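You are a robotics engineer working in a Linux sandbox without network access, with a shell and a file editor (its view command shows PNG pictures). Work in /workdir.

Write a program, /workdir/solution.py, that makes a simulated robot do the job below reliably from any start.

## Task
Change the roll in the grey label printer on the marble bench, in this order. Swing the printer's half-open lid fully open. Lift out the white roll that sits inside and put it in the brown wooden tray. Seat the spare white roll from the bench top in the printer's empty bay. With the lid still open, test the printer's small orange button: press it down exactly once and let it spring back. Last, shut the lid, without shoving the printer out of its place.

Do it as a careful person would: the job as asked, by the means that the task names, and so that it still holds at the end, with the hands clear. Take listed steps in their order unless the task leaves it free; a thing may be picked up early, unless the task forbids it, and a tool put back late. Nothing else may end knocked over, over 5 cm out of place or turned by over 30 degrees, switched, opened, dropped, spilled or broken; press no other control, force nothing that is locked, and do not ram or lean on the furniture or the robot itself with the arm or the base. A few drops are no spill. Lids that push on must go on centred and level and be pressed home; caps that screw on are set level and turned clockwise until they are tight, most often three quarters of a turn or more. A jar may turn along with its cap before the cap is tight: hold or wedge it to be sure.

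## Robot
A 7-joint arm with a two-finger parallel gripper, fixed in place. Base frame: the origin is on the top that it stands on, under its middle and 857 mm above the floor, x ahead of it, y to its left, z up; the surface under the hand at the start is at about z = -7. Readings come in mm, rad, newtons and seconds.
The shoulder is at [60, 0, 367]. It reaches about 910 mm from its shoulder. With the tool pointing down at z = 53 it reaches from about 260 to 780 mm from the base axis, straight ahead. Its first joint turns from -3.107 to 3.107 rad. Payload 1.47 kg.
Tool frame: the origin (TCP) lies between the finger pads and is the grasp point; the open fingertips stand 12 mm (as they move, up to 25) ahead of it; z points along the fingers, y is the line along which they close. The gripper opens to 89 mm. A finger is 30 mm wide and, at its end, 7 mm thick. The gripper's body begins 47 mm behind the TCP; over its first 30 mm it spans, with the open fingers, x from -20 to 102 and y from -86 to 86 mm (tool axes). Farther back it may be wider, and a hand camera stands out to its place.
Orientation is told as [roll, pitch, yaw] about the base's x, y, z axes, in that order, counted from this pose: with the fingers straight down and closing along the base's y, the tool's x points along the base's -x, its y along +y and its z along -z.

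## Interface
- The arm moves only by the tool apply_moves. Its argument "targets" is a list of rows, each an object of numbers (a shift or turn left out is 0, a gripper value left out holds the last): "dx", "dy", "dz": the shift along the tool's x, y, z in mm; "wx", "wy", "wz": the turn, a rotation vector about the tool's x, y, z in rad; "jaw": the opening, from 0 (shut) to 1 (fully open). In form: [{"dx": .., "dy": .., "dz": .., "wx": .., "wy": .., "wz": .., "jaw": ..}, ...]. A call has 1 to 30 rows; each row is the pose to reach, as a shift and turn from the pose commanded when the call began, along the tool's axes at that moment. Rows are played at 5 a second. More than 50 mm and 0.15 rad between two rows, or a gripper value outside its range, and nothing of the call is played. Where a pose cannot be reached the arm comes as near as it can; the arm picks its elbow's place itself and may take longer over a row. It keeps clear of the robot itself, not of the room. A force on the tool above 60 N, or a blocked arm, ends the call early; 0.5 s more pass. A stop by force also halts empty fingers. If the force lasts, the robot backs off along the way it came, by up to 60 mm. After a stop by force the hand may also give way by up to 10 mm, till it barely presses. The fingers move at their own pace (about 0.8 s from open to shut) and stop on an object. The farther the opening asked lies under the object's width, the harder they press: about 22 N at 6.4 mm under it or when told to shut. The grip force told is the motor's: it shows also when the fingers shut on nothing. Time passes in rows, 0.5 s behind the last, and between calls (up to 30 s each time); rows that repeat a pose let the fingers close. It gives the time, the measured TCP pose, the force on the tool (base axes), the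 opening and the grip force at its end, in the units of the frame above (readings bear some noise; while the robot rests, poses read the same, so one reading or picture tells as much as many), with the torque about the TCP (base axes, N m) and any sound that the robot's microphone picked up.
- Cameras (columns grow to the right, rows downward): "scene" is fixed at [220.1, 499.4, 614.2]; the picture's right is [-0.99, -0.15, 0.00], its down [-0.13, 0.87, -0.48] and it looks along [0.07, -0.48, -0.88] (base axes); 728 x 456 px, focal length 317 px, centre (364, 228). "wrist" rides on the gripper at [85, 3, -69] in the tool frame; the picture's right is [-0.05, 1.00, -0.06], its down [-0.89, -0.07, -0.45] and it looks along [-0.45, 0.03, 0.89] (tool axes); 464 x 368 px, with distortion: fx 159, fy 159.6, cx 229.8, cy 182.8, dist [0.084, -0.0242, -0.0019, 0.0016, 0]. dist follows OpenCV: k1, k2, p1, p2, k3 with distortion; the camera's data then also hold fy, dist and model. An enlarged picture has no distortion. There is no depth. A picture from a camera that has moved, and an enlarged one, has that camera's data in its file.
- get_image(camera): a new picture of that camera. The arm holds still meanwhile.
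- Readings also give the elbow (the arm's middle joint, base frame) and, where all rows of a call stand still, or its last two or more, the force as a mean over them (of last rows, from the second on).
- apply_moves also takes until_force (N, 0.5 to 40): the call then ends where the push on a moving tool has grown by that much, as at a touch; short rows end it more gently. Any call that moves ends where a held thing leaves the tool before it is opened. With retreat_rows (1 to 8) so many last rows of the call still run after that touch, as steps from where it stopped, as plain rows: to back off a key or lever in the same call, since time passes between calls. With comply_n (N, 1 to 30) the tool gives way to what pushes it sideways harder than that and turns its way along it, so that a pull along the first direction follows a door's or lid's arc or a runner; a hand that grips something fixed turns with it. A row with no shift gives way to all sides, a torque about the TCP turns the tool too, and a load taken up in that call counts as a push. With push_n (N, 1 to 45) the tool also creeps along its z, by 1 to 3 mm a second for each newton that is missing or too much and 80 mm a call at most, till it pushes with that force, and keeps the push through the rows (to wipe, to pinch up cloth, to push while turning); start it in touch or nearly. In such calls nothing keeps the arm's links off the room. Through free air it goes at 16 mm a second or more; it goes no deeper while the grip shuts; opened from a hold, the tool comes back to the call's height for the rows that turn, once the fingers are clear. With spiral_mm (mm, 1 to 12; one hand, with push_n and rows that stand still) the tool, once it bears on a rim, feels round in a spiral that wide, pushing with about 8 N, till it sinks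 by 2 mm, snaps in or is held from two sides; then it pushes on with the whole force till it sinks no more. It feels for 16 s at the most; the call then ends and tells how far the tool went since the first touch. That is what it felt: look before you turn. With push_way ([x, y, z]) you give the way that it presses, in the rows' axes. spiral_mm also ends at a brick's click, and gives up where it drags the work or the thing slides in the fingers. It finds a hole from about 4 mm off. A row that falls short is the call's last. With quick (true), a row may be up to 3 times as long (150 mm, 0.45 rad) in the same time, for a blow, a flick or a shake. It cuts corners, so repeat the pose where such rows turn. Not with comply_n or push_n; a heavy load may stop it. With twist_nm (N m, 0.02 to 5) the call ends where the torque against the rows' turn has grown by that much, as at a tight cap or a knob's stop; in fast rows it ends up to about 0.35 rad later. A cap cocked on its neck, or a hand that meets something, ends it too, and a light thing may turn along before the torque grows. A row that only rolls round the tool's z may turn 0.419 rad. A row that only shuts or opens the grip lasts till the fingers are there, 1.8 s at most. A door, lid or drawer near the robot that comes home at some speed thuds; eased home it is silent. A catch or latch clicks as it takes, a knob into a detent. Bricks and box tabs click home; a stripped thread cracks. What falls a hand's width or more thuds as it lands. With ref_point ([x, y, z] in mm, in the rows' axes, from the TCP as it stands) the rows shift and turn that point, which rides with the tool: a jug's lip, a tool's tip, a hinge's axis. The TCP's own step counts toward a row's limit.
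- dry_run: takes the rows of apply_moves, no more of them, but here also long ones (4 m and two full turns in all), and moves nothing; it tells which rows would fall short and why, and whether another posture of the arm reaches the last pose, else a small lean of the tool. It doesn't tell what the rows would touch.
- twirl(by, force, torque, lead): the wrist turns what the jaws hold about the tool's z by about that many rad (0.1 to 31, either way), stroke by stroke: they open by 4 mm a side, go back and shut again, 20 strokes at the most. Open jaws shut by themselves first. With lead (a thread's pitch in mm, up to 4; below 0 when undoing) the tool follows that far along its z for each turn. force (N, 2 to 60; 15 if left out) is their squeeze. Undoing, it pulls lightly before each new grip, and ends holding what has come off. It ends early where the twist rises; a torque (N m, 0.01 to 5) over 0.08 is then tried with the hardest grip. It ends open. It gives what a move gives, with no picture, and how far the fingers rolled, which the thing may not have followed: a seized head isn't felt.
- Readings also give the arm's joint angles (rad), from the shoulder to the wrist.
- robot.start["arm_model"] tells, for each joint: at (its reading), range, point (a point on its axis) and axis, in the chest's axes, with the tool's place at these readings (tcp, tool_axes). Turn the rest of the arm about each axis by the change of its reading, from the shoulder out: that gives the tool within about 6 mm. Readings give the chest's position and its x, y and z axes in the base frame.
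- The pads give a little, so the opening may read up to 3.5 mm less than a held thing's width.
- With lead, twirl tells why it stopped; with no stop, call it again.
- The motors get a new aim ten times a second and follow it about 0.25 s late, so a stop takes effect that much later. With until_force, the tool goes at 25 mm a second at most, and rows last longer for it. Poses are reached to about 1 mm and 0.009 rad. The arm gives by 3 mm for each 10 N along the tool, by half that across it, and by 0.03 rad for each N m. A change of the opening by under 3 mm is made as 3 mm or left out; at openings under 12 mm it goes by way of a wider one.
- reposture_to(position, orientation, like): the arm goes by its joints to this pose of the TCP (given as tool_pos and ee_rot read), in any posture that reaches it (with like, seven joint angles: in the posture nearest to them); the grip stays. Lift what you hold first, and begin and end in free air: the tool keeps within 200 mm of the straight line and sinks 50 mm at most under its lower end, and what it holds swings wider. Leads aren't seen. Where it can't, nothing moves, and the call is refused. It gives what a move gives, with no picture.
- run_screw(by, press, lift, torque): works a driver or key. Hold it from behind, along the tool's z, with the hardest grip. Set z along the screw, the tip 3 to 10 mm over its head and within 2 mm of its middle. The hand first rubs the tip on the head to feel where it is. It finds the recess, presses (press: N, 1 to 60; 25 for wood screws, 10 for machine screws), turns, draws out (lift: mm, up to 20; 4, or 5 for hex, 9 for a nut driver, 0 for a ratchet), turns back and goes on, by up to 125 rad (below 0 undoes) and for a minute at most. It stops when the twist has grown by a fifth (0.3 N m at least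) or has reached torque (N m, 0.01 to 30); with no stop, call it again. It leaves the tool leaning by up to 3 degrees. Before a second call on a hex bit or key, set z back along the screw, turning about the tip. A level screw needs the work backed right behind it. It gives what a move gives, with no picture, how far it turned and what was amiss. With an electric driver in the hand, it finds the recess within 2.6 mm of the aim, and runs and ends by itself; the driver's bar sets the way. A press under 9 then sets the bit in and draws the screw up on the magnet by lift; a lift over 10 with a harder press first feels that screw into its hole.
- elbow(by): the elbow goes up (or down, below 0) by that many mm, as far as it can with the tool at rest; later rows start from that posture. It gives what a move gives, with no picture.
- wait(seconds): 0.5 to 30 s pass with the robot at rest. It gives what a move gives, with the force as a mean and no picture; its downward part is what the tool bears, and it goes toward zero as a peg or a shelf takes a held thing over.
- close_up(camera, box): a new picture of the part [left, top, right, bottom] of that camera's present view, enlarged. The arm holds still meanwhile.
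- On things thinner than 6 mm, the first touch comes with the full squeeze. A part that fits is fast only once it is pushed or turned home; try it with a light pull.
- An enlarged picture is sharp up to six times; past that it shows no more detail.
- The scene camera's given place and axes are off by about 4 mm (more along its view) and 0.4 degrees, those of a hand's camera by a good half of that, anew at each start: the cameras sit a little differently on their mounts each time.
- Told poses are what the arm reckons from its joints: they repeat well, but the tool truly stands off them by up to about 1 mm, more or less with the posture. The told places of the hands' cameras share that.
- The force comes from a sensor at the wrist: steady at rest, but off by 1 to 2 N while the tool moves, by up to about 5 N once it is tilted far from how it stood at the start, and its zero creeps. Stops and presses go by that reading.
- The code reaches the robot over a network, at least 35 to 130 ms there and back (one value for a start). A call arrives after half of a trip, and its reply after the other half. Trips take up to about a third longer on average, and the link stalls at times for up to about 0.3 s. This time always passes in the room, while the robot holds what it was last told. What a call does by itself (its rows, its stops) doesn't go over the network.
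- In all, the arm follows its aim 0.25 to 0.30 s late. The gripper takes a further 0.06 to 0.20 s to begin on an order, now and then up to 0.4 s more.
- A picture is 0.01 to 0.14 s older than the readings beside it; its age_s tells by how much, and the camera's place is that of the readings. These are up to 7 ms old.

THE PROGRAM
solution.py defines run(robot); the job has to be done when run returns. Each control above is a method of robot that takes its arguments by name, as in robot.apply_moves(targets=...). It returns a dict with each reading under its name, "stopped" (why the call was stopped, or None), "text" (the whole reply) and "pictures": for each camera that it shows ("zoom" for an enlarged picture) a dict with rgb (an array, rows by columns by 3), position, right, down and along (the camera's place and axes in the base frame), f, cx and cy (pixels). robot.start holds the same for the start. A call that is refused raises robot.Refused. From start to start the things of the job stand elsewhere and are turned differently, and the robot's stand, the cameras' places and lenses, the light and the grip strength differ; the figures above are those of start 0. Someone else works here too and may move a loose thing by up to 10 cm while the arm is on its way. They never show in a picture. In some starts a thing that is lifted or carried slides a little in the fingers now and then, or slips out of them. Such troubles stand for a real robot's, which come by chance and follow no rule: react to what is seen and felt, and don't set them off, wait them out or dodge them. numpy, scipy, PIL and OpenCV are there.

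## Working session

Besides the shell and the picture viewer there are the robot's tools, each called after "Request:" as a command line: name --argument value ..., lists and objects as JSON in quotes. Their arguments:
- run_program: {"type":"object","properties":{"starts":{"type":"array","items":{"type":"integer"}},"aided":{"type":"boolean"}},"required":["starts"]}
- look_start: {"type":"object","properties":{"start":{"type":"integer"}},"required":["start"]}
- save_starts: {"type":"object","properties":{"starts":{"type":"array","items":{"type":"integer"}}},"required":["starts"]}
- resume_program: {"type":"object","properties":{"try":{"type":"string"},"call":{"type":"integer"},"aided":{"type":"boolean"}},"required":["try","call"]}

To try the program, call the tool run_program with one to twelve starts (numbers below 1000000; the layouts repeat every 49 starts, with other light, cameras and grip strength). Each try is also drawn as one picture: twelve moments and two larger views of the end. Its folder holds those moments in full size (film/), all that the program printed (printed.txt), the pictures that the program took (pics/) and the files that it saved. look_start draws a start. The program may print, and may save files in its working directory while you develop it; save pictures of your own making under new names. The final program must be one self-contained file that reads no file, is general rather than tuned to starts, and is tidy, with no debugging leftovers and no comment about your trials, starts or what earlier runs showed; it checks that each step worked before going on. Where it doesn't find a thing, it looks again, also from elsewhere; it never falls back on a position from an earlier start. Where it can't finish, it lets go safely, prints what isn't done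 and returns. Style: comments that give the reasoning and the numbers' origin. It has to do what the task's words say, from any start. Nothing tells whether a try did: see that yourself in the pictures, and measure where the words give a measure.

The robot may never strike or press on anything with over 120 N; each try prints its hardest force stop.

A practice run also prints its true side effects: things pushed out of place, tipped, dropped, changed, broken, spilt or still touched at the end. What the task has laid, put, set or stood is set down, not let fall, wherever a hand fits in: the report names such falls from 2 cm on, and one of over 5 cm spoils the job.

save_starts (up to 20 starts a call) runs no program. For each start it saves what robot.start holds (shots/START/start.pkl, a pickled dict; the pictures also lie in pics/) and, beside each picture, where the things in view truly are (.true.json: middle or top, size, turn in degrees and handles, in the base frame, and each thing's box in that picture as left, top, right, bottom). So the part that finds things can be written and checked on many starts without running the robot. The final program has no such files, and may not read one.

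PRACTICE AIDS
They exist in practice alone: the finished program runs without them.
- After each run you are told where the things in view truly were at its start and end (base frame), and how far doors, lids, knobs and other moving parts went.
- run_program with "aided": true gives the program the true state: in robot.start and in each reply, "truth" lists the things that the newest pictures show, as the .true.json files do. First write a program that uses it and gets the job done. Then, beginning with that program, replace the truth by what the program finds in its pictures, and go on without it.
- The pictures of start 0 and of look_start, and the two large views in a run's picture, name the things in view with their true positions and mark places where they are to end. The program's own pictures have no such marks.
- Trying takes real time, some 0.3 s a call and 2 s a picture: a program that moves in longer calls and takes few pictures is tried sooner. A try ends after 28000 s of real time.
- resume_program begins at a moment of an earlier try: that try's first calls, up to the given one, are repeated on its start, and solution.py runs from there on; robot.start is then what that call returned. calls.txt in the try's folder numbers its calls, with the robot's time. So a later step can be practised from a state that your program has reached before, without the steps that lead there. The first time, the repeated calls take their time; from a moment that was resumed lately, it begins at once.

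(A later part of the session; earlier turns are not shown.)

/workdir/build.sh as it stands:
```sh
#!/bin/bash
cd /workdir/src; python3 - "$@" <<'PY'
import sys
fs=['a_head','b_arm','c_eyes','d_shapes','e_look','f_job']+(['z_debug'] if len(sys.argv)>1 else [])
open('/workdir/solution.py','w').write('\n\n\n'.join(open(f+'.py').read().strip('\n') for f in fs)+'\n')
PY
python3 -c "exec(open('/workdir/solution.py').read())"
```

```bash
cd /workdir && bash build.sh; n=$(ls runs | tail -1 | cut -c1-3); for d in runs/${n}_*; do echo $d; grep -h "DROP\|TROUBLE\|lyingroll wrist \[\|upturned wrist \[" $d/log.txt | sed 's/wrist \[[^]]*\]//' | cut -c1-90 | head -24; done
```

```text
runs/043_start148
 82.5 DROP 191 [(90, array([-31.5, 259. ,  30.1]))]
 95.1 find lyingroll  m 0.86 err [ 0.7 -0.2 -2.8] 3s
104.5 find lyingroll  m 0.76 err [ 0.6 -0.3 -1.3] 3s
148.9 find upturned  m 0.93 err [ 0.5  0.4 -2.7] 2s
148.9 TROUBLE the old roll is not the way up that it seemed [-42.7 310.3 103.7] [ 0.3  0.4
183.8 DROP 201 [(90, array([-97.4, 302. ,  30.2]))]
286.4 TROUBLE the old roll is not in sight [129.7 340.6 299.6] [-0.   0.5 -0.1  1.5  0.   
390.1 TROUBLE the old roll is not in sight [129.4 340.1 300.3] [-0.   0.5 -0.1  1.5  0.   
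493.4 TROUBLE the old roll is not in sight [129.5 341.1 300. ] [-0.   0.5 -0.1  1.5  0.   
597.0 TROUBLE the old roll is not in sight [129.5 340.4 299.7] [-0.   0.5 -0.1  1.5  0.   
701.2 TROUBLE the old roll is not in sight [129.8 340.4 300.1] [-0.   0.5 -0.   1.5  0.   
runs/043_start151
 89.1 DROP 146 [(90, array([322.3, 242.6,  30.2]))]
202.3 TROUBLE the old roll is not in sight [131.  340.1 300.7] [ 0.9  0.3 -0.2  1.7  0.1  
316.2 TROUBLE the old roll is not in sight [130.2 339.8 299.4] [ 0.9  0.3 -0.2  1.7  0.1  
430.5 TROUBLE the old roll is not in sight [130.4 338.4 300. ] [ 0.9  0.3 -0.2  1.7  0.1  
544.9 TROUBLE the old roll is not in sight [131.1 338.9 299.4] [ 0.9  0.3 -0.2  1.7  0.1  
659.9 TROUBLE the old roll is not in sight [130.4 340.1 299.4] [ 0.9  0.3 -0.1  1.7  0.   
runs/043_start155
 87.2 DROP 191 [(90, array([  0. , 255.6,  30.3]))]
100.5 find lyingroll  m 0.94 err [ -1.5   1.6 -10.8] 3s
110.4 find lyingroll  m 0.58 err [ 3.  -4.2  0.1] 3s
159.4 TROUBLE stopped in row 4: the held thing left the tool; the commanded pose is now th
195.2 DROP 216 [(90, array([-40. , 277.6,  30.4]))]
208.5 find lyingroll  m 0.63 err [ 0.3  0.1 -2.3] 3s
221.6 TROUBLE the old roll is not where it was [-40.6 277.8  85. ] [ 1.   0.3 -0.4  2.5  0
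235.7 find lyingroll  m 0.66 err [ 0.5 -0.3 -2.4] 3s
248.8 TROUBLE the old roll is not where it was [-39.9 277.7  85.3] [ 1.   0.3 -0.4  2.5  0
262.8 find lyingroll  m 0.65 err [ 0.4  0.2 -2.5] 2s
276.0 TROUBLE the old roll is not where it was [-40.6 277.6  84.8] [ 1.   0.3 -0.4  2.5  0
290.1 find lyingroll  m 0.64 err [ 0.4  0.1 -2.4] 2s
303.3 TROUBLE the old roll is not where it was [-40.1 276.9  85.1] [ 1.   0.3 -0.4  2.5  0
317.5 find lyingroll  m 0.67 err [ 0.3  0.3 -2.3] 2s
330.7 TROUBLE the old roll is not where it was [-40.2 277.9  84.6] [ 1.   0.3 -0.4  2.5  0
```

```bash
cd /workdir && ls && wc -l src/*.py && cat src/a_head.py src/b_arm.py
```

```text
build.sh
dev
pics
runs
shots
solution.py
src
start0
  139 src/a_head.py
   93 src/aided.py
  213 src/b_arm.py
  198 src/c_eyes.py
   78 src/d_shapes.py
   83 src/e_look.py
  574 src/f_job.py
   88 src/z_debug.py
 1466 total
"""Change the roll in the label printer, test its button and shut its lid.

There is no depth camera, so things are located by fitting their known outlines
to the pictures: roughly from the scene camera, then to 1 or 2 mm from the wrist.

Units are mm, rad and N. The printer's frame has its origin on the bench under
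the middle of the lid's hinge, x along the hinge, y toward the front and z up.
A hand pose is (x, y, z, heading, tilt): the fingers close along a level line
and lean from straight down toward the heading by the tilt, the camera on top.
"""
import collections
import functools
import itertools

import cv2
import numpy as np
from scipy import ndimage
from scipy.spatial.transform import Rotation

DEG = np.pi / 180
UP = np.array([0.0, 0.0, 1.0])

# The printer's shape, measured in close-ups; boxes are (low corner, high corner).
BODY = ((-60, 0, 4), (60, 131, 100))
FOOT = ((-59, 0, 4), (59, 191, 22))
BAY = ((-55, 6, 26), (55, 106, 100))
SEAT = np.array([0.0, 56.0, 26.0])        # middle of the bay's floor
DISPLAY = ((-9.5, 131, 65), (46, 131, 84.5))
BUTTON = np.array([-36.0, 131.0, 75.0])   # its middle, where it leaves the front wall
BUTTON_RADIUS, BUTTON_HEIGHT, BUTTON_TRAVEL = 8.5, 6.0, 3.0
HINGE = np.array([0.0, 0.0, 102.0])
LID = ((-59, 1, 0), (59, 111, 12))        # counted from the hinge, with the lid shut
TAB = ((-15, 109, 2), (15, 124, 8))
LID_STOP = 105 * DEG
ROLL_RADIUS, ROLL_HEIGHT, CORE_RADIUS = 30.0, 50.0, 12.0
TRAY_FLOOR, TRAY_RIM, TRAY_WALL = 6.0, 25.0, 12.0
TRAY_HALF = (128.0, 85.0)                 # a first guess, as trays differ by some percent
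BENCH_HEIGHT = -5.0                       # likewise: the robot stands on the bench, give or take

# The printer stands with its back to a wall with sockets, under a loaded shelf
# whose front edge is about over the hinge (printer's frame).
WALL = ((-2000, -600, 0), (2000, -165, 2000))
SHELF = ((-2000, -600, 455), (2000, -12, 483))
GOODS = ((-2000, -600, 483), (2000, -50, 610))
BENCH = ((-2000, -600, -100), (2000, 2000, 0))
BENCH_FRONT = 560.0    # the marble ends here; beyond it stand brown cupboards
CLUTTER_HEIGHT = 88.0  # the small bottles are the tallest loose things near the printer
# The robot's own stand and first link (base frame), as the scene camera shows them.
PLATE = ((-140, -132, 75), (140, 220, 100))
POLE = ((-142, 128, 100), (-70, 200, 1500))
COLUMN = ((-5, -65, 100), (125, 65, 330))

FULL_GAP = 89.0
FINGERS_DOWN = np.diag([-1.0, 1.0, -1.0])  # the tool's axes where ee_rot reads zero
# The lower edge of the shut fingertips in the tool's frame: they are 30 wide and 25 ahead.
LOWER_TIP = np.array([-15.0, 0.0, 25.0])


class Trouble(Exception):
    """A step did not go as it should."""


# ---------------------------------------------------------------- geometry

def turn(axis, angle):
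    """The matrix of a turn about 'x', 'y' or 'z'."""
    return cv2.Rodrigues(np.eye(3)['xyz'.index(axis)] * angle)[0]


def wrap(angle):
    return (angle + np.pi) % (2 * np.pi) - np.pi


def unit(v):
    return v / np.linalg.norm(v, axis=-1, keepdims=True)


def level(heading):
    return np.array([np.cos(heading), np.sin(heading), 0.0])


def corners(box):
    return np.array(list(itertools.product(*zip(*box))), float)


def ring(count):
    """Level unit vectors all round."""
    return np.array([level(a) for a in np.arange(count) * 2 * np.pi / count])


class Frame:
    """A place and a set of axes, given in the base frame."""

    def __init__(self, origin=(0, 0, 0), yaw=0.0, axes=None):
        self.origin = np.array(origin, float)
        self.yaw = yaw
        self.axes = turn('z', yaw) if axes is None else axes

    def to_base(self, points):
        return self.origin + np.asarray(points, float) @ self.axes.T

    def to_local(self, points):
        return (np.asarray(points, float) - self.origin) @ self.axes


def lid_frame(printer, angle):
    return Frame(printer.to_base(HINGE), axes=printer.axes @ turn('x', angle))


def hand_frame(pose):
    axes = turn('z', pose[3]) @ turn('y', -pose[4]) @ np.diag([1.0, -1.0, -1.0])
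    return Frame(pose[:3], axes=axes)


def hand_pose(place, heading, tilt, tool_point=(0, 0, 0)):
    """The pose that brings a point of the tool to a place."""
    pose = np.array([0, 0, 0, heading, tilt], float)
    pose[:3] = place - hand_frame(pose).to_base(tool_point)
    return pose


def finger_length(gap):
    """The fingers swing on 55 mm links, from 12 mm ahead of the TCP when open to 25 when shut."""
    return np.sqrt(55 ** 2 - (gap / 2 - 9) ** 2) - 30


def shifted(pose, shift):
    return pose + np.r_[shift, 0, 0]


def drawn_back(pose, length):
    return shifted(pose, -length * hand_frame(pose).axes[:, 2])


def box_distance(points, frame, box):
    local = frame.to_local(points)
    return np.linalg.norm(local - np.clip(local, *box), axis=-1)


# ---------------------------------------------------------------- the arm

# Two postures with the hand in front of the printer; joint 1 counts from the hand's
# azimuth. With the elbow out, the hand gets close to the base without a singularity.
ELBOW_UP = (0.8, 0.35, -0.55, 2.2, -1.3, 0.9, 2.3)
ELBOW_OUT = (1.1, 0.6, -0.95, 2.3, -1.3, 0.5, 2.1)


def rows_through(poses, step):
    """Cut a chain of poses into rows under the robot's limit of 0.15 rad."""
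    rows = []
    for a, b in zip(poses, poses[1:]):
        way = np.r_[(b - a)[:3], wrap((b - a)[3:])]
        count = int(np.ceil(max(np.linalg.norm(way[:3]) / step, np.linalg.norm(way[3:]) / 0.13) - 1e-6))
        rows += [a + way * (k + 1) / count for k in range(count)]
    return rows or [poses[-1]]


def hand_balls(gap):
    """Balls (x, y, z, radius) in the tool's frame that cover the hand."""
    tip = finger_length(gap)
    side = [(8, gap / 2 + 4, tip - 6, 8), (-8, gap / 2 + 4, tip - 6, 8),      # fingertip
            (0, gap / 2 + 2, tip - 26, 15), (0, gap / 2 + 18, tip - 56, 17),  # finger
            (0, gap / 4 + 50, -62, 16), (0, 30, -70, 26), (0, 16, -115, 40)]  # knuckle, body
    middle = [(88, 0, -72, 28), (55, 0, -105, 20),                            # camera, stalk
              (-32, 0, -92, 22), (-32, 0, -115, 22), (0, 0, -165, 56), (0, 0, -240, 50)]
    return np.array(side + [(x, -y, z, r) for x, y, z, r in side] + middle, float)


class Chain:
    """The arm's kinematics, to foresee where its links go."""

    def __init__(self, start):
        model, chest = start['arm_model'], np.array(start['chest position'])
        self.rest = np.array(model['at'])
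        self.low, self.high = np.array(model['range']).T
        self.points = np.array(model['point']) + chest
        self.axes = unit(np.array(model['axis']))
        self.tool = Frame(model['tcp'] + chest, axes=np.array(model['tool_axes']).T)
        self.shoulder = self.points[1]

    def forward(self, joints):
        """The tool's frame, and a point and the direction of each joint's axis."""
        turns = Rotation.from_rotvec(self.axes * (joints - self.rest)[:, None]).as_matrix()
        rot, shift, points, axes = np.eye(3), np.zeros(3), [], []
        for point, axis, own in zip(self.points, self.axes, turns):
            points.append(rot @ point + shift)
            axes.append(rot @ axis)
            shift = shift + rot @ (point - own @ point)
            rot = rot @ own
        tool = Frame(rot @ self.tool.origin + shift, axes=rot @ self.tool.axes)
        return tool, np.array(points), np.array(axes)

    def follow(self, joints, goal, rounds=3):
        """Go to a nearby tool frame with the least joint motion, as the robot does.

        Gives the joints and their freedom: 0 at a singular posture or a miss.
        """
        lever = 300.0  # mm that count as much as a radian
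        for _ in range(rounds):
            tool, points, axes = self.forward(joints)
            miss = np.r_[(goal.origin - tool.origin) / lever,
                         np.cross(tool.axes.T, goal.axes.T).sum(0) / 2]
            slope = np.vstack([np.cross(axes, tool.origin - points).T / lever, axes.T])
            joints = joints + slope.T @ np.linalg.solve(slope @ slope.T + 1e-3 * np.eye(6), miss)
        return joints, np.linalg.svd(slope)[1][-1] * (lever * np.linalg.norm(miss) < 1.5)

    def balls(self, joints, hand):
        """Balls that cover elbow and forearm, which sticks out 133 mm beside the wrist, and the hand's."""
        tool, points, axes = self.forward(joints)
        elbow, wrist, ahead, side = points[3], points[5], axes[4], -axes[5]
        links = [(*wrist, 48), (*(wrist + 85 * side), 48), (*(wrist + 80 * side - 70 * ahead), 45),
                 (*(wrist + 40 * side - 140 * ahead), 50), (*(wrist - 210 * ahead), 50),
                 (*(wrist - 280 * ahead), 55), (*elbow, 80)]
        return np.array(links), np.c_[tool.to_base(hand[:, :3]), hand[:, 3]]

    def azimuth(self, place):
        return np.arctan2(place[1] - self.shoulder[1], place[0] - self.shoulder[0])

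    def posture(self, pose, elbow):
        """Joints for a pose that heads to the right of the arm, nearest to ELBOW_UP or ELBOW_OUT."""
        return self.follow(elbow + np.eye(7)[0] * self.azimuth(pose), hand_frame(pose), 15)[0]

    def track(self, joints, poses, last=None):
        """The joints and their freedom along a chain of poses, then straight on to the last joints."""
        for pose in rows_through(poses, 35.0):
            joints, freedom = self.follow(joints, hand_frame(pose))
            yield joints, freedom
        if last is not None:
            yield from ((between, 1.0) for between in np.linspace(joints, last, 15))

    def strain(self, track, solids, gap, bound=np.inf):
        """How near a track comes to singular postures, joint ends and solids.

        Gives 0 for an easy one and over 1 for one that is too tight; stops counting at bound.
        """
        easy = np.array([0.25, 0.4, 50, 20])  # freedom, rad to a joint's end, mm round arm and hand
        tight = np.array([0.1, 0.04, 12, 3])
        hand, least, cost = hand_balls(gap), easy, 0.0
        for joints, freedom in track:
            room = [min((box_distance(balls[:, :3], *solid) - balls[:, 3]).min() for solid in solids)
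                    for balls in self.balls(joints, hand)]
            to_end = np.minimum(joints - self.low, self.high - joints).min()
            least = np.minimum(least, [freedom, to_end, *room])
            cost = (((easy - least) / (easy - tight)) ** 3).sum()
            if cost > bound:
                break
        return cost


class Arm:
    """Moves the hand to poses in the base frame and keeps the latest readings."""

    def __init__(self, robot):
        self.robot = robot
        self.chain = Chain(robot.start)
        self.clicks, self.gap_asked, self.blocked = 0, FULL_GAP, False
        self._read(robot.start)
        self._adopt_measured()

    def _read(self, reply):
        axes = Rotation.from_euler('xyz', reply['ee_rot']).as_matrix() @ FINGERS_DOWN
        self.tool = Frame(reply['tool_pos'], axes=axes)
        self.joints = np.array(reply['joint angles'])
        self.force = np.array(reply.get('mean force', reply['contact_force']))
        self.gap = reply['finger_gap']
        self.clicks += str(reply.get('heard', '')).count('click')
        self.blocked |= 'blocked' in (reply.get('stopped') or '')

    @property
    def holding(self):
        return self.gap_asked == 0 and ROLL_HEIGHT - 6 < self.gap < 2 * ROLL_RADIUS + 5

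    def _adopt_measured(self):
        """After a stop, the robot counts its rows from about where the tool is."""
        axes = self.tool.axes
        self.aim = self.tool
        self.pose = np.r_[self.tool.origin, np.arctan2(axes[0, 1], -axes[1, 1]),
                          np.arctan2(axes[2, 0], -axes[2, 2])]

    def _rows(self, poses, gap=None):
        """Poses as the robot takes them: shifts and turns from its present aim."""
        rows = []
        for frame in map(hand_frame, poses):
            spin = Rotation.from_matrix(self.aim.axes.T @ frame.axes).as_rotvec()
            values = np.r_[self.aim.to_local(frame.origin), spin].tolist()
            rows.append(dict(zip(('dx', 'dy', 'dz', 'wx', 'wy', 'wz'), values)))
            if gap is not None:
                rows[-1]['jaw'] = gap / FULL_GAP
        return rows

    def reaches(self, poses):
        """Whether the robot would get through these poses without meeting itself."""
        rows = self._rows(rows_through([self.pose, *poses], 35.0)[:30])
        return 'fall short' not in self.robot.dry_run(targets=rows)['text']

    def play(self, poses, gap=None, **options):
        """Play poses as rows. Tells whether the touch asked for ended them."""
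        self.gap_asked = self.gap_asked if gap is None else gap
        for first in range(0, len(poses), 22):  # 22 rows stay under half a turn
            part = poses[first:first + 22]
            reply = self.robot.apply_moves(targets=self._rows(part, gap), **options)
            self._read(reply)
            if reply['stopped'] or 'out of reach' in reply['text']:
                self._adopt_measured()
                if 'as much as was asked' in (reply['stopped'] or ''):
                    return True
                raise Trouble(reply['stopped'] or 'a pose was out of reach')
            self.pose, self.aim = part[-1], hand_frame(part[-1])
        return False

    def move(self, *poses, step=35.0, gap=None):
        """Go through free air; step is the length of a row, a fifth of the speed."""
        self.play(rows_through([self.pose, *poses], step), gap)
        # Unloaded, the tool stands at its aim: that wears off what a stop left over.
        slack = Rotation.from_matrix(self.tool.axes @ self.aim.axes.T).as_rotvec()
        self.aim = Frame((self.aim.origin + self.tool.origin) / 2,
                         axes=Rotation.from_rotvec(slack / 2).as_matrix() @ self.aim.axes)

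    def feel(self, *poses, force, step=4.0):
        """Go slowly until the push on the tool has grown by force; tells if it did."""
        return self.play(rows_through([self.pose, *poses], step), until_force=force)

    def drag(self, shift, force):
        """Go sideways while pressing along the fingers."""
        self.play([self.pose] * 5 + rows_through([self.pose, shifted(self.pose, shift)], 2.0), push_n=force)
        self._adopt_measured()

    def rest(self):
        """Let the arm settle and give the force, which is steady only at rest."""
        self._read(self.robot.wait(seconds=0.5))
        return self.force

    def nudge(self, shift):
        """Make a small step and give the force after it."""
        self.play([shifted(self.pose, shift)])
        return self.rest()

    def set_gap(self, gap):
        self.play([self.pose] * 3, gap)

    def take_posture(self, pose, elbow=ELBOW_UP):
        """Go to a pose by the joints, which also undoes the elbow's drift."""
        joints = self.chain.posture(pose, elbow)
        if np.abs(joints - self.joints).max() > 0.2:
            angles = Rotation.from_matrix(hand_frame(pose).axes @ FINGERS_DOWN).as_euler('xyz')
            reply = self.robot.reposture_to(position=pose[:3].tolist(), orientation=angles.tolist(),
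                                            like=joints.tolist())
            self._read(reply)
            self._adopt_measured()
            if reply['stopped']:
                raise Trouble(reply['stopped'])
        self.move(pose)
```

```bash
cd /workdir && cat src/c_eyes.py src/d_shapes.py
```

```text
# ---------------------------------------------------------------- pictures

# Colours as red, green and blue over those of the marble, which takes out the cast.
MARBLE, GREY, BLACK = (1, 1, 1), (0.39, 0.42, 0.49), (0.22, 0.22, 0.23)
WOOD, ORANGE, SCREEN = (0.43, 0.30, 0.28), (0.95, 0.56, 0.27), (0.76, 0.86, 0.84)
PAPER, CARD, SHADE = (1.20, 1.23, 1.30), (1.02, 0.81, 0.62), (0.5, 0.5, 0.5)
FLANK, DIM = (1.0, 1.03, 1.1), (0.8, 0.8, 0.78)  # a roll's side, and the marble beside it
TINT_AXES = np.array([[1 / 3, 1 / 3, 1 / 3], [2, 0, -2], [2, -4, 2]]).T


def tint(colour):
    """Lightness and two hue values. Shadows change the first alone, so it counts less."""
    return np.log(colour) @ TINT_AXES


def hull_order(pixels):
    """The numbers of the pixels that span their outline, once round and back to the first."""
    order = cv2.convexHull(pixels.astype(np.float32), returnPoints=False).ravel()
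    return np.append(order, order[0])


class Picture:
    """A picture without lens distortion or colour cast, and where it was taken from."""

    def __init__(self, shot, offset=0.0, covers=(), wide=None):
        rgb = np.asarray(shot['rgb'], np.float32) + 8  # keeps the grain of black in bounds
        self.size = np.array(rgb.shape[1::-1])
        self.f, self.centre = shot['f'], np.array([shot['cx'], shot['cy']])
        self.camera = Frame(np.array(shot['position']) + offset,
                            axes=np.c_[shot['right'], shot['down'], shot['along']])
        self.covers = list(covers)
        lens, ideal = (np.array([[self.f, 0, shot['cx']], [0, fy, shot['cy']], [0, 0, 1]])
                       for fy in (shot.get('fy', self.f), self.f))
        self.raw_pixels = cv2.initUndistortRectifyMap(lens, np.array(shot.get('dist', [0.0] * 5)), None,
                                                      ideal, rgb.shape[1::-1], cv2.CV_32FC2)[0]
        rgb = cv2.remap(rgb, self.raw_pixels, None, cv2.INTER_LINEAR, borderMode=cv2.BORDER_REPLICATE)
        if wide is None:  # most of what is bright in this room is marble or pale tile
            light = rgb.sum(2)
            marble = np.median(rgb[light >= np.median(light)], 0)
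        else:  # a close-up has a cast of its own and may show no marble: match it to the wide picture
            pixels = np.mgrid[0.05:1:0.03, 0.05:1:0.03].reshape(2, -1).T * self.size
            points = self.camera.to_base(np.c_[pixels - self.centre, np.full(len(pixels), self.f)])
            marble = np.median(self.pick(rgb, pixels) / wide.pick(wide.colour, wide.project(points)), 0)
        self.colour = cv2.GaussianBlur(rgb / marble, (0, 0), 0.6)
        self.tint = tint(self.colour).astype(np.float32)

    def project(self, points):
        local = self.camera.to_local(points)
        return self.centre + self.f * local[..., :2] / np.maximum(local[..., 2:], 5.0)

    def scale(self, points):
        """Pixels to a mm."""
        return self.f / np.maximum(self.camera.to_local(points)[..., 2], 5.0)

    def silhouette(self, point_sets):
        mask = np.zeros(self.size[::-1], np.uint8)
        for pixels in map(self.project, point_sets):
            cv2.fillConvexPoly(mask, pixels[hull_order(pixels)].round().astype(np.int32), 1)
        return mask > 0

    def clear(self):
        """The pixels that the hand doesn't hide, less a border."""
        return np.pad(~self.silhouette(self.covers)[2:-2, 2:-2], 2)

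    def pick(self, layer, pixels):
        index = np.clip(pixels + 0.5, 0, self.size - 1).astype(int)
        return layer[index[..., 1], index[..., 0]]

    def frames(self, points, margin):
        """Which points lie in the picture, or less than margin (mm) outside it."""
        pixels = self.project(points)
        outside = np.abs(pixels - np.clip(pixels, 0, self.size)).max(-1)
        return outside < margin * self.scale(points)

    def bare(self, spot, radius):
        """Whether a patch shows nothing but marble, be it in shadow."""
        points = np.vstack([spot + ring(16) * radius * part for part in (0.2, 0.5, 0.75, 1)])
        pixels = self.project(points)
        light, *hue = self.pick(self.tint, pixels).T
        return self.pick(self.clear, pixels).all() and light.min() > -0.7 and np.abs(hue).max() < 0.4


# A convex piece of a thing: the points that span it, its colour and that round it,
# how many mm from its edge these hold, how many samples its edge gets and, for a
# mark on a face, the way that it faces.
Part = collections.namedtuple('Part', 'points inner outer depth count facing', defaults=[None])


class Outline:
    """Samples along the visible edges of a thing's parts, which come back to front."""

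    def __init__(self, picture, parts):
        self.picture = picture
        points = np.vstack([part.points for part in parts])
        pixels, hulls, first = picture.project(points), [], 0
        for part in parts:
            order = first + hull_order(pixels[first:first + len(part.points)])
            first += len(part.points)
            if part.facing is None or part.facing @ unit(picture.camera.origin - part.points[0]) > 0.15:
                sides = np.diff(pixels[order], axis=0)
                lengths = np.hypot(*sides.T) + 1e-9
                hulls.append((part, order, sides[:, ::-1] * (1, -1) / lengths[:, None], lengths))
        found = []
        for i, (part, order, normals, lengths) in enumerate(hulls):
            rows = np.arange(part.count)
            along = np.interp((rows + 0.5) / max(part.count, 1) * lengths.sum(),
                              np.r_[0, lengths.cumsum()], np.arange(len(order)))
            side = along.astype(int)
            blend = np.zeros((part.count, len(points)))
            blend[rows, order[side]], blend[rows, order[side + 1]] = 1 - along % 1, along % 1
            beside = picture.project(blend @ points) + 0.3 * normals[side]
            seen = np.ones(part.count, bool)
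            for j, (other, rim, outward, _) in enumerate(hulls):
                if j > i or (j < i and other.inner == part.inner):
                    seen &= (beside @ outward.T > (pixels[rim[1:]] * outward).sum(1)).any(1)
            looks = np.tile(np.r_[tint(part.inner), tint(part.outer), part.depth], (seen.sum(), 1))
            found.append((blend[seen], normals[side][seen], looks))
        self.blend, self.normals, looks = (np.vstack(column) for column in zip(*found))
        self.inner, self.outer, self.depth = looks[:, :3], looks[:, 3:6], looks[:, 6]
        self.step = (self.inner - self.outer) / np.sum((self.inner - self.outer) ** 2, 1)[:, None]
        self.points = self.blend @ points
        self.pixels, self.scale = picture.project(self.points), picture.scale(self.points)

    def match(self, shifts=np.zeros((1, 3)), sharpness=1.0):
        """For each shift of the thing: how well the colours on both sides fit, 0 to 1."""
        picture = self.picture
        pixels = picture.project(self.points + shifts[:, None])
        across = self.normals * np.maximum(self.depth * self.scale / sharpness, 1.3)[:, None]
        inner, outer = (picture.pick(picture.tint, pixels + side * across) for side in (-1, 1))
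        contrast = np.clip(((inner - outer) * self.step).sum(-1) / 0.6, 0, 1)
        slack = 0.25 + 0.25 * np.hypot(*self.inner.T[1:])
        wrong = (((inner - self.inner) * (0.4, 1, 1)) ** 2).sum(-1) / slack ** 2
        seen = picture.pick(picture.clear, pixels)  # hidden samples count only a little against
        return (seen * contrast / (1 + wrong ** 2 / 4)).sum(1) / np.where(seen, 1, 0.25).sum(1)

    def edges(self, reach):
        """For each sample: how many mm outward the nearest good edge lies, and its weight."""
        ticks = np.linspace(-1, 1, 41)
        span = np.maximum(reach * self.scale, 3.0)
        spots = self.pixels[:, None] + (span[:, None] * ticks)[..., None] * self.normals[:, None]
        colour = cv2.remap(self.picture.colour, spots.astype(np.float32), None, cv2.INTER_LINEAR,
                           borderMode=cv2.BORDER_REPLICATE)
        # Taken as linear round the mean: the logarithm would pull edges to the dark side.
        profile = (tint(np.exp(colour / colour.mean(1, keepdims=True))) * self.step[:, None]).sum(-1)
        blur = max(1.0, 16 / np.median(span))
        drop = -ndimage.gaussian_filter1d(profile, blur, order=1, mode='nearest') * blur * 4
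        rows, best = np.arange(len(drop)), 1 + (drop * np.exp(-ticks ** 2))[:, 1:-1].argmax(1)
        before, peak, after = (drop[rows, best + k] for k in (-1, 0, 1))
        best = best + np.clip((after - before) / (4 * peak - 2 * before - 2 * after + 1e-9), -1, 1)
        weight = np.clip((peak - 0.15) / 0.45, 0, 1) * self.picture.pick(self.picture.clear, self.pixels)
        return (best / 20 - 1) * span / self.scale, weight

    def moved(self, parts):
        """How many mm outward each sample goes if the thing has these parts instead."""
        pixels = self.picture.project(self.blend @ np.vstack([part.points for part in parts]))
        return ((pixels - self.pixels) * self.normals).sum(1) / self.scale


def fit(shape, values, spread, pictures, reach):
    """Move a shape's outline onto the edges within reach (mm); gives values and match.

    shape(values) lists the parts. spread tells how far each value may be off.
    """
    guess, spread = np.array(values, float), np.array(spread, float)
    free = np.diag(spread)[spread > 0]
    change = np.zeros(len(free))
    for width in np.geomspace(reach, 2.0, 7):
        values, slopes, misses = guess + change @ free, [np.eye(len(free))], [-change]
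        for picture in pictures:
            outline = Outline(picture, shape(values))
            miss, weight = outline.edges(width)
            slope = np.array([outline.moved(shape(values + 0.01 * way)) for way in free]).T / 0.01
            weight /= np.hypot(0.5, 1 / outline.scale) * np.hypot(1, 3 * miss / width)
            slopes.append(slope * weight[:, None])
            misses.append(miss * weight)
        change = change + np.linalg.lstsq(np.vstack(slopes), np.concatenate(misses), rcond=None)[0]
    values = guess + change @ free
    return values, np.mean([Outline(p, shape(values)).match(sharpness=3) for p in pictures])


def sweep(shape, guesses, radius, step, picture):
    """Slide guesses over the bench, radius mm each way; gives likely values, best first."""
    found = []
    ticks = np.arange(-7, 8) * step
    shifts = np.array([(x, y, 0) for x in ticks for y in ticks])
    tiles = np.arange(-round(radius / step / 15), round(radius / step / 15) + 1) * 15 * step
    for guess, x, y in itertools.product(guesses, tiles, tiles):
        values = np.r_[guess[0] + x, guess[1] + y, guess[2:]]
        near = shifts[np.hypot(*(shifts[:, :2] + (x, y)).T) <= radius]
        near = near[picture.frames(values[:3] + near, 3 * step)]
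        if len(near):
            # Over one tile the outline hardly changes, so it is only shifted.
            match = Outline(picture, shape(values)).match(near)
            values[:3] += near[match.argmax()]
            found.append((match.max(), values))
    return [values for _, values in sorted(found, key=lambda pair: -pair[0])]

# ---------------------------------------------------------------- the things' shapes

RING = ring(20)


@functools.lru_cache
def rounded(box, radius):
    """Points that span a box with rounded edges."""
    cap = unit(corners(((0, 0, 0), (1, 1, 1)))[1:]) * radius - radius
    signs = corners(((-1, -1, -1), (1, 1, 1)))
    return (corners(box)[:, None] + signs[:, None] * cap).reshape(-1, 3)


def button_shape(values):
    """values: the printer's origin, its yaw and how far the button stands out."""
    printer = Frame(values[:3], values[3])
    rim = BUTTON + BUTTON_RADIUS * RING[:, [0, 2, 1]]
    points = printer.to_base(np.r_[rim + (0, values[4], 0), rim])
    return [Part(points, ORANGE, GREY, 5, 16, printer.axes[:, 1])]


def printer_shape(values):
    """values: the printer's origin, its yaw and the lid's angle."""
    printer = Frame(values[:3], values[3])
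    lid = lid_frame(printer, values[4])
    return [Part(printer.to_base(rounded(BODY, 5)), GREY, MARBLE, 12, 48),
            Part(printer.to_base(rounded(FOOT, 5)), GREY, MARBLE, 12, 40),
            Part(lid.to_base(rounded(LID, 3)), GREY, MARBLE, 6, 30),
            Part(lid.to_base(rounded(TAB, 2)), GREY, MARBLE, 3, 8),
            Part(printer.to_base(corners(DISPLAY)), SCREEN, GREY, 3, 16, printer.axes[:, 1]),
            *button_shape((*values[:4], BUTTON_HEIGHT))]


def tray_shape(values):
    """values: the place under the tray's middle, its yaw, and half its length and width."""
    half = np.array([values[4], values[5], 0])
    signs = corners(((-1, -1, 0), (1, 1, 0)))[::2]
    points = np.r_[signs * (half - 6), signs * half + UP * TRAY_RIM]
    # Set against shade, hue counts for more, so the edge of the tray's shadow doesn't mislead.
    return [Part(Frame(values[:3], values[3]).to_base(points), WOOD, SHADE, 18, 64)]


def roll_shape(values):
    """values: the roll's middle."""
    top = values[:3] + UP * ROLL_HEIGHT / 2
    return [Part(top + (ROLL_RADIUS - 0.8) * RING, PAPER, MARBLE, 6, 16),
            Part(top + CORE_RADIUS * RING, CARD, PAPER, 7, 24)]


def toppled_roll_shape(pitch, values):
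    """A roll on its side or upside down, where no core shows. values: its middle and a heading."""
    roll = Frame(values[:3], axes=turn('z', values[3]) @ turn('y', pitch))
    rims = np.vstack([ROLL_RADIUS * RING + UP * end * ROLL_HEIGHT / 2 for end in (-1, 1)])
    return [Part(roll.to_base(rims), FLANK, DIM, 7, 48)]


def fingers_shape(tool, gap):
    """The open fingertips; the values are their seeming shift in the tool's frame."""
    pad = np.r_[corners(((-14.2, 0, -24), (14.2, 2.5, 11.3))), corners(((-15, 2.5, -24), (15, 7, 12)))]
    back = corners(((-13, 3, -50), (17, 14, -2)))

    def shape(values):
        return [Part(tool.to_base((points + (0, gap / 2, 0)) * (1, side, 1) + values),
                     BLACK, MARBLE, 3, count)
                for side in (-1, 1) for points, count in ((pad, 60), (back, 0))]
    return shape


def hand_covers(tool, gap, holding):
    """Point sets that span what the hand hides, a little larger than it is."""
    tip = finger_length(gap) + 3
    finger = np.r_[corners(((-18, -3, -10), (18, 12, 0))), corners(((-20, -3, -60), (20, 36, -40)))]
    covers = [(finger + (0, gap / 2, tip)) * (1, side, 1) for side in (-1, 1)]
    covers = [tool.to_base(c) for c in covers + [corners(((-22, -88, -75), (22, 88, -45)))]]
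    if holding:
        covers.append(tool.origin + (ROLL_RADIUS + 8) * RING)
    return covers
```

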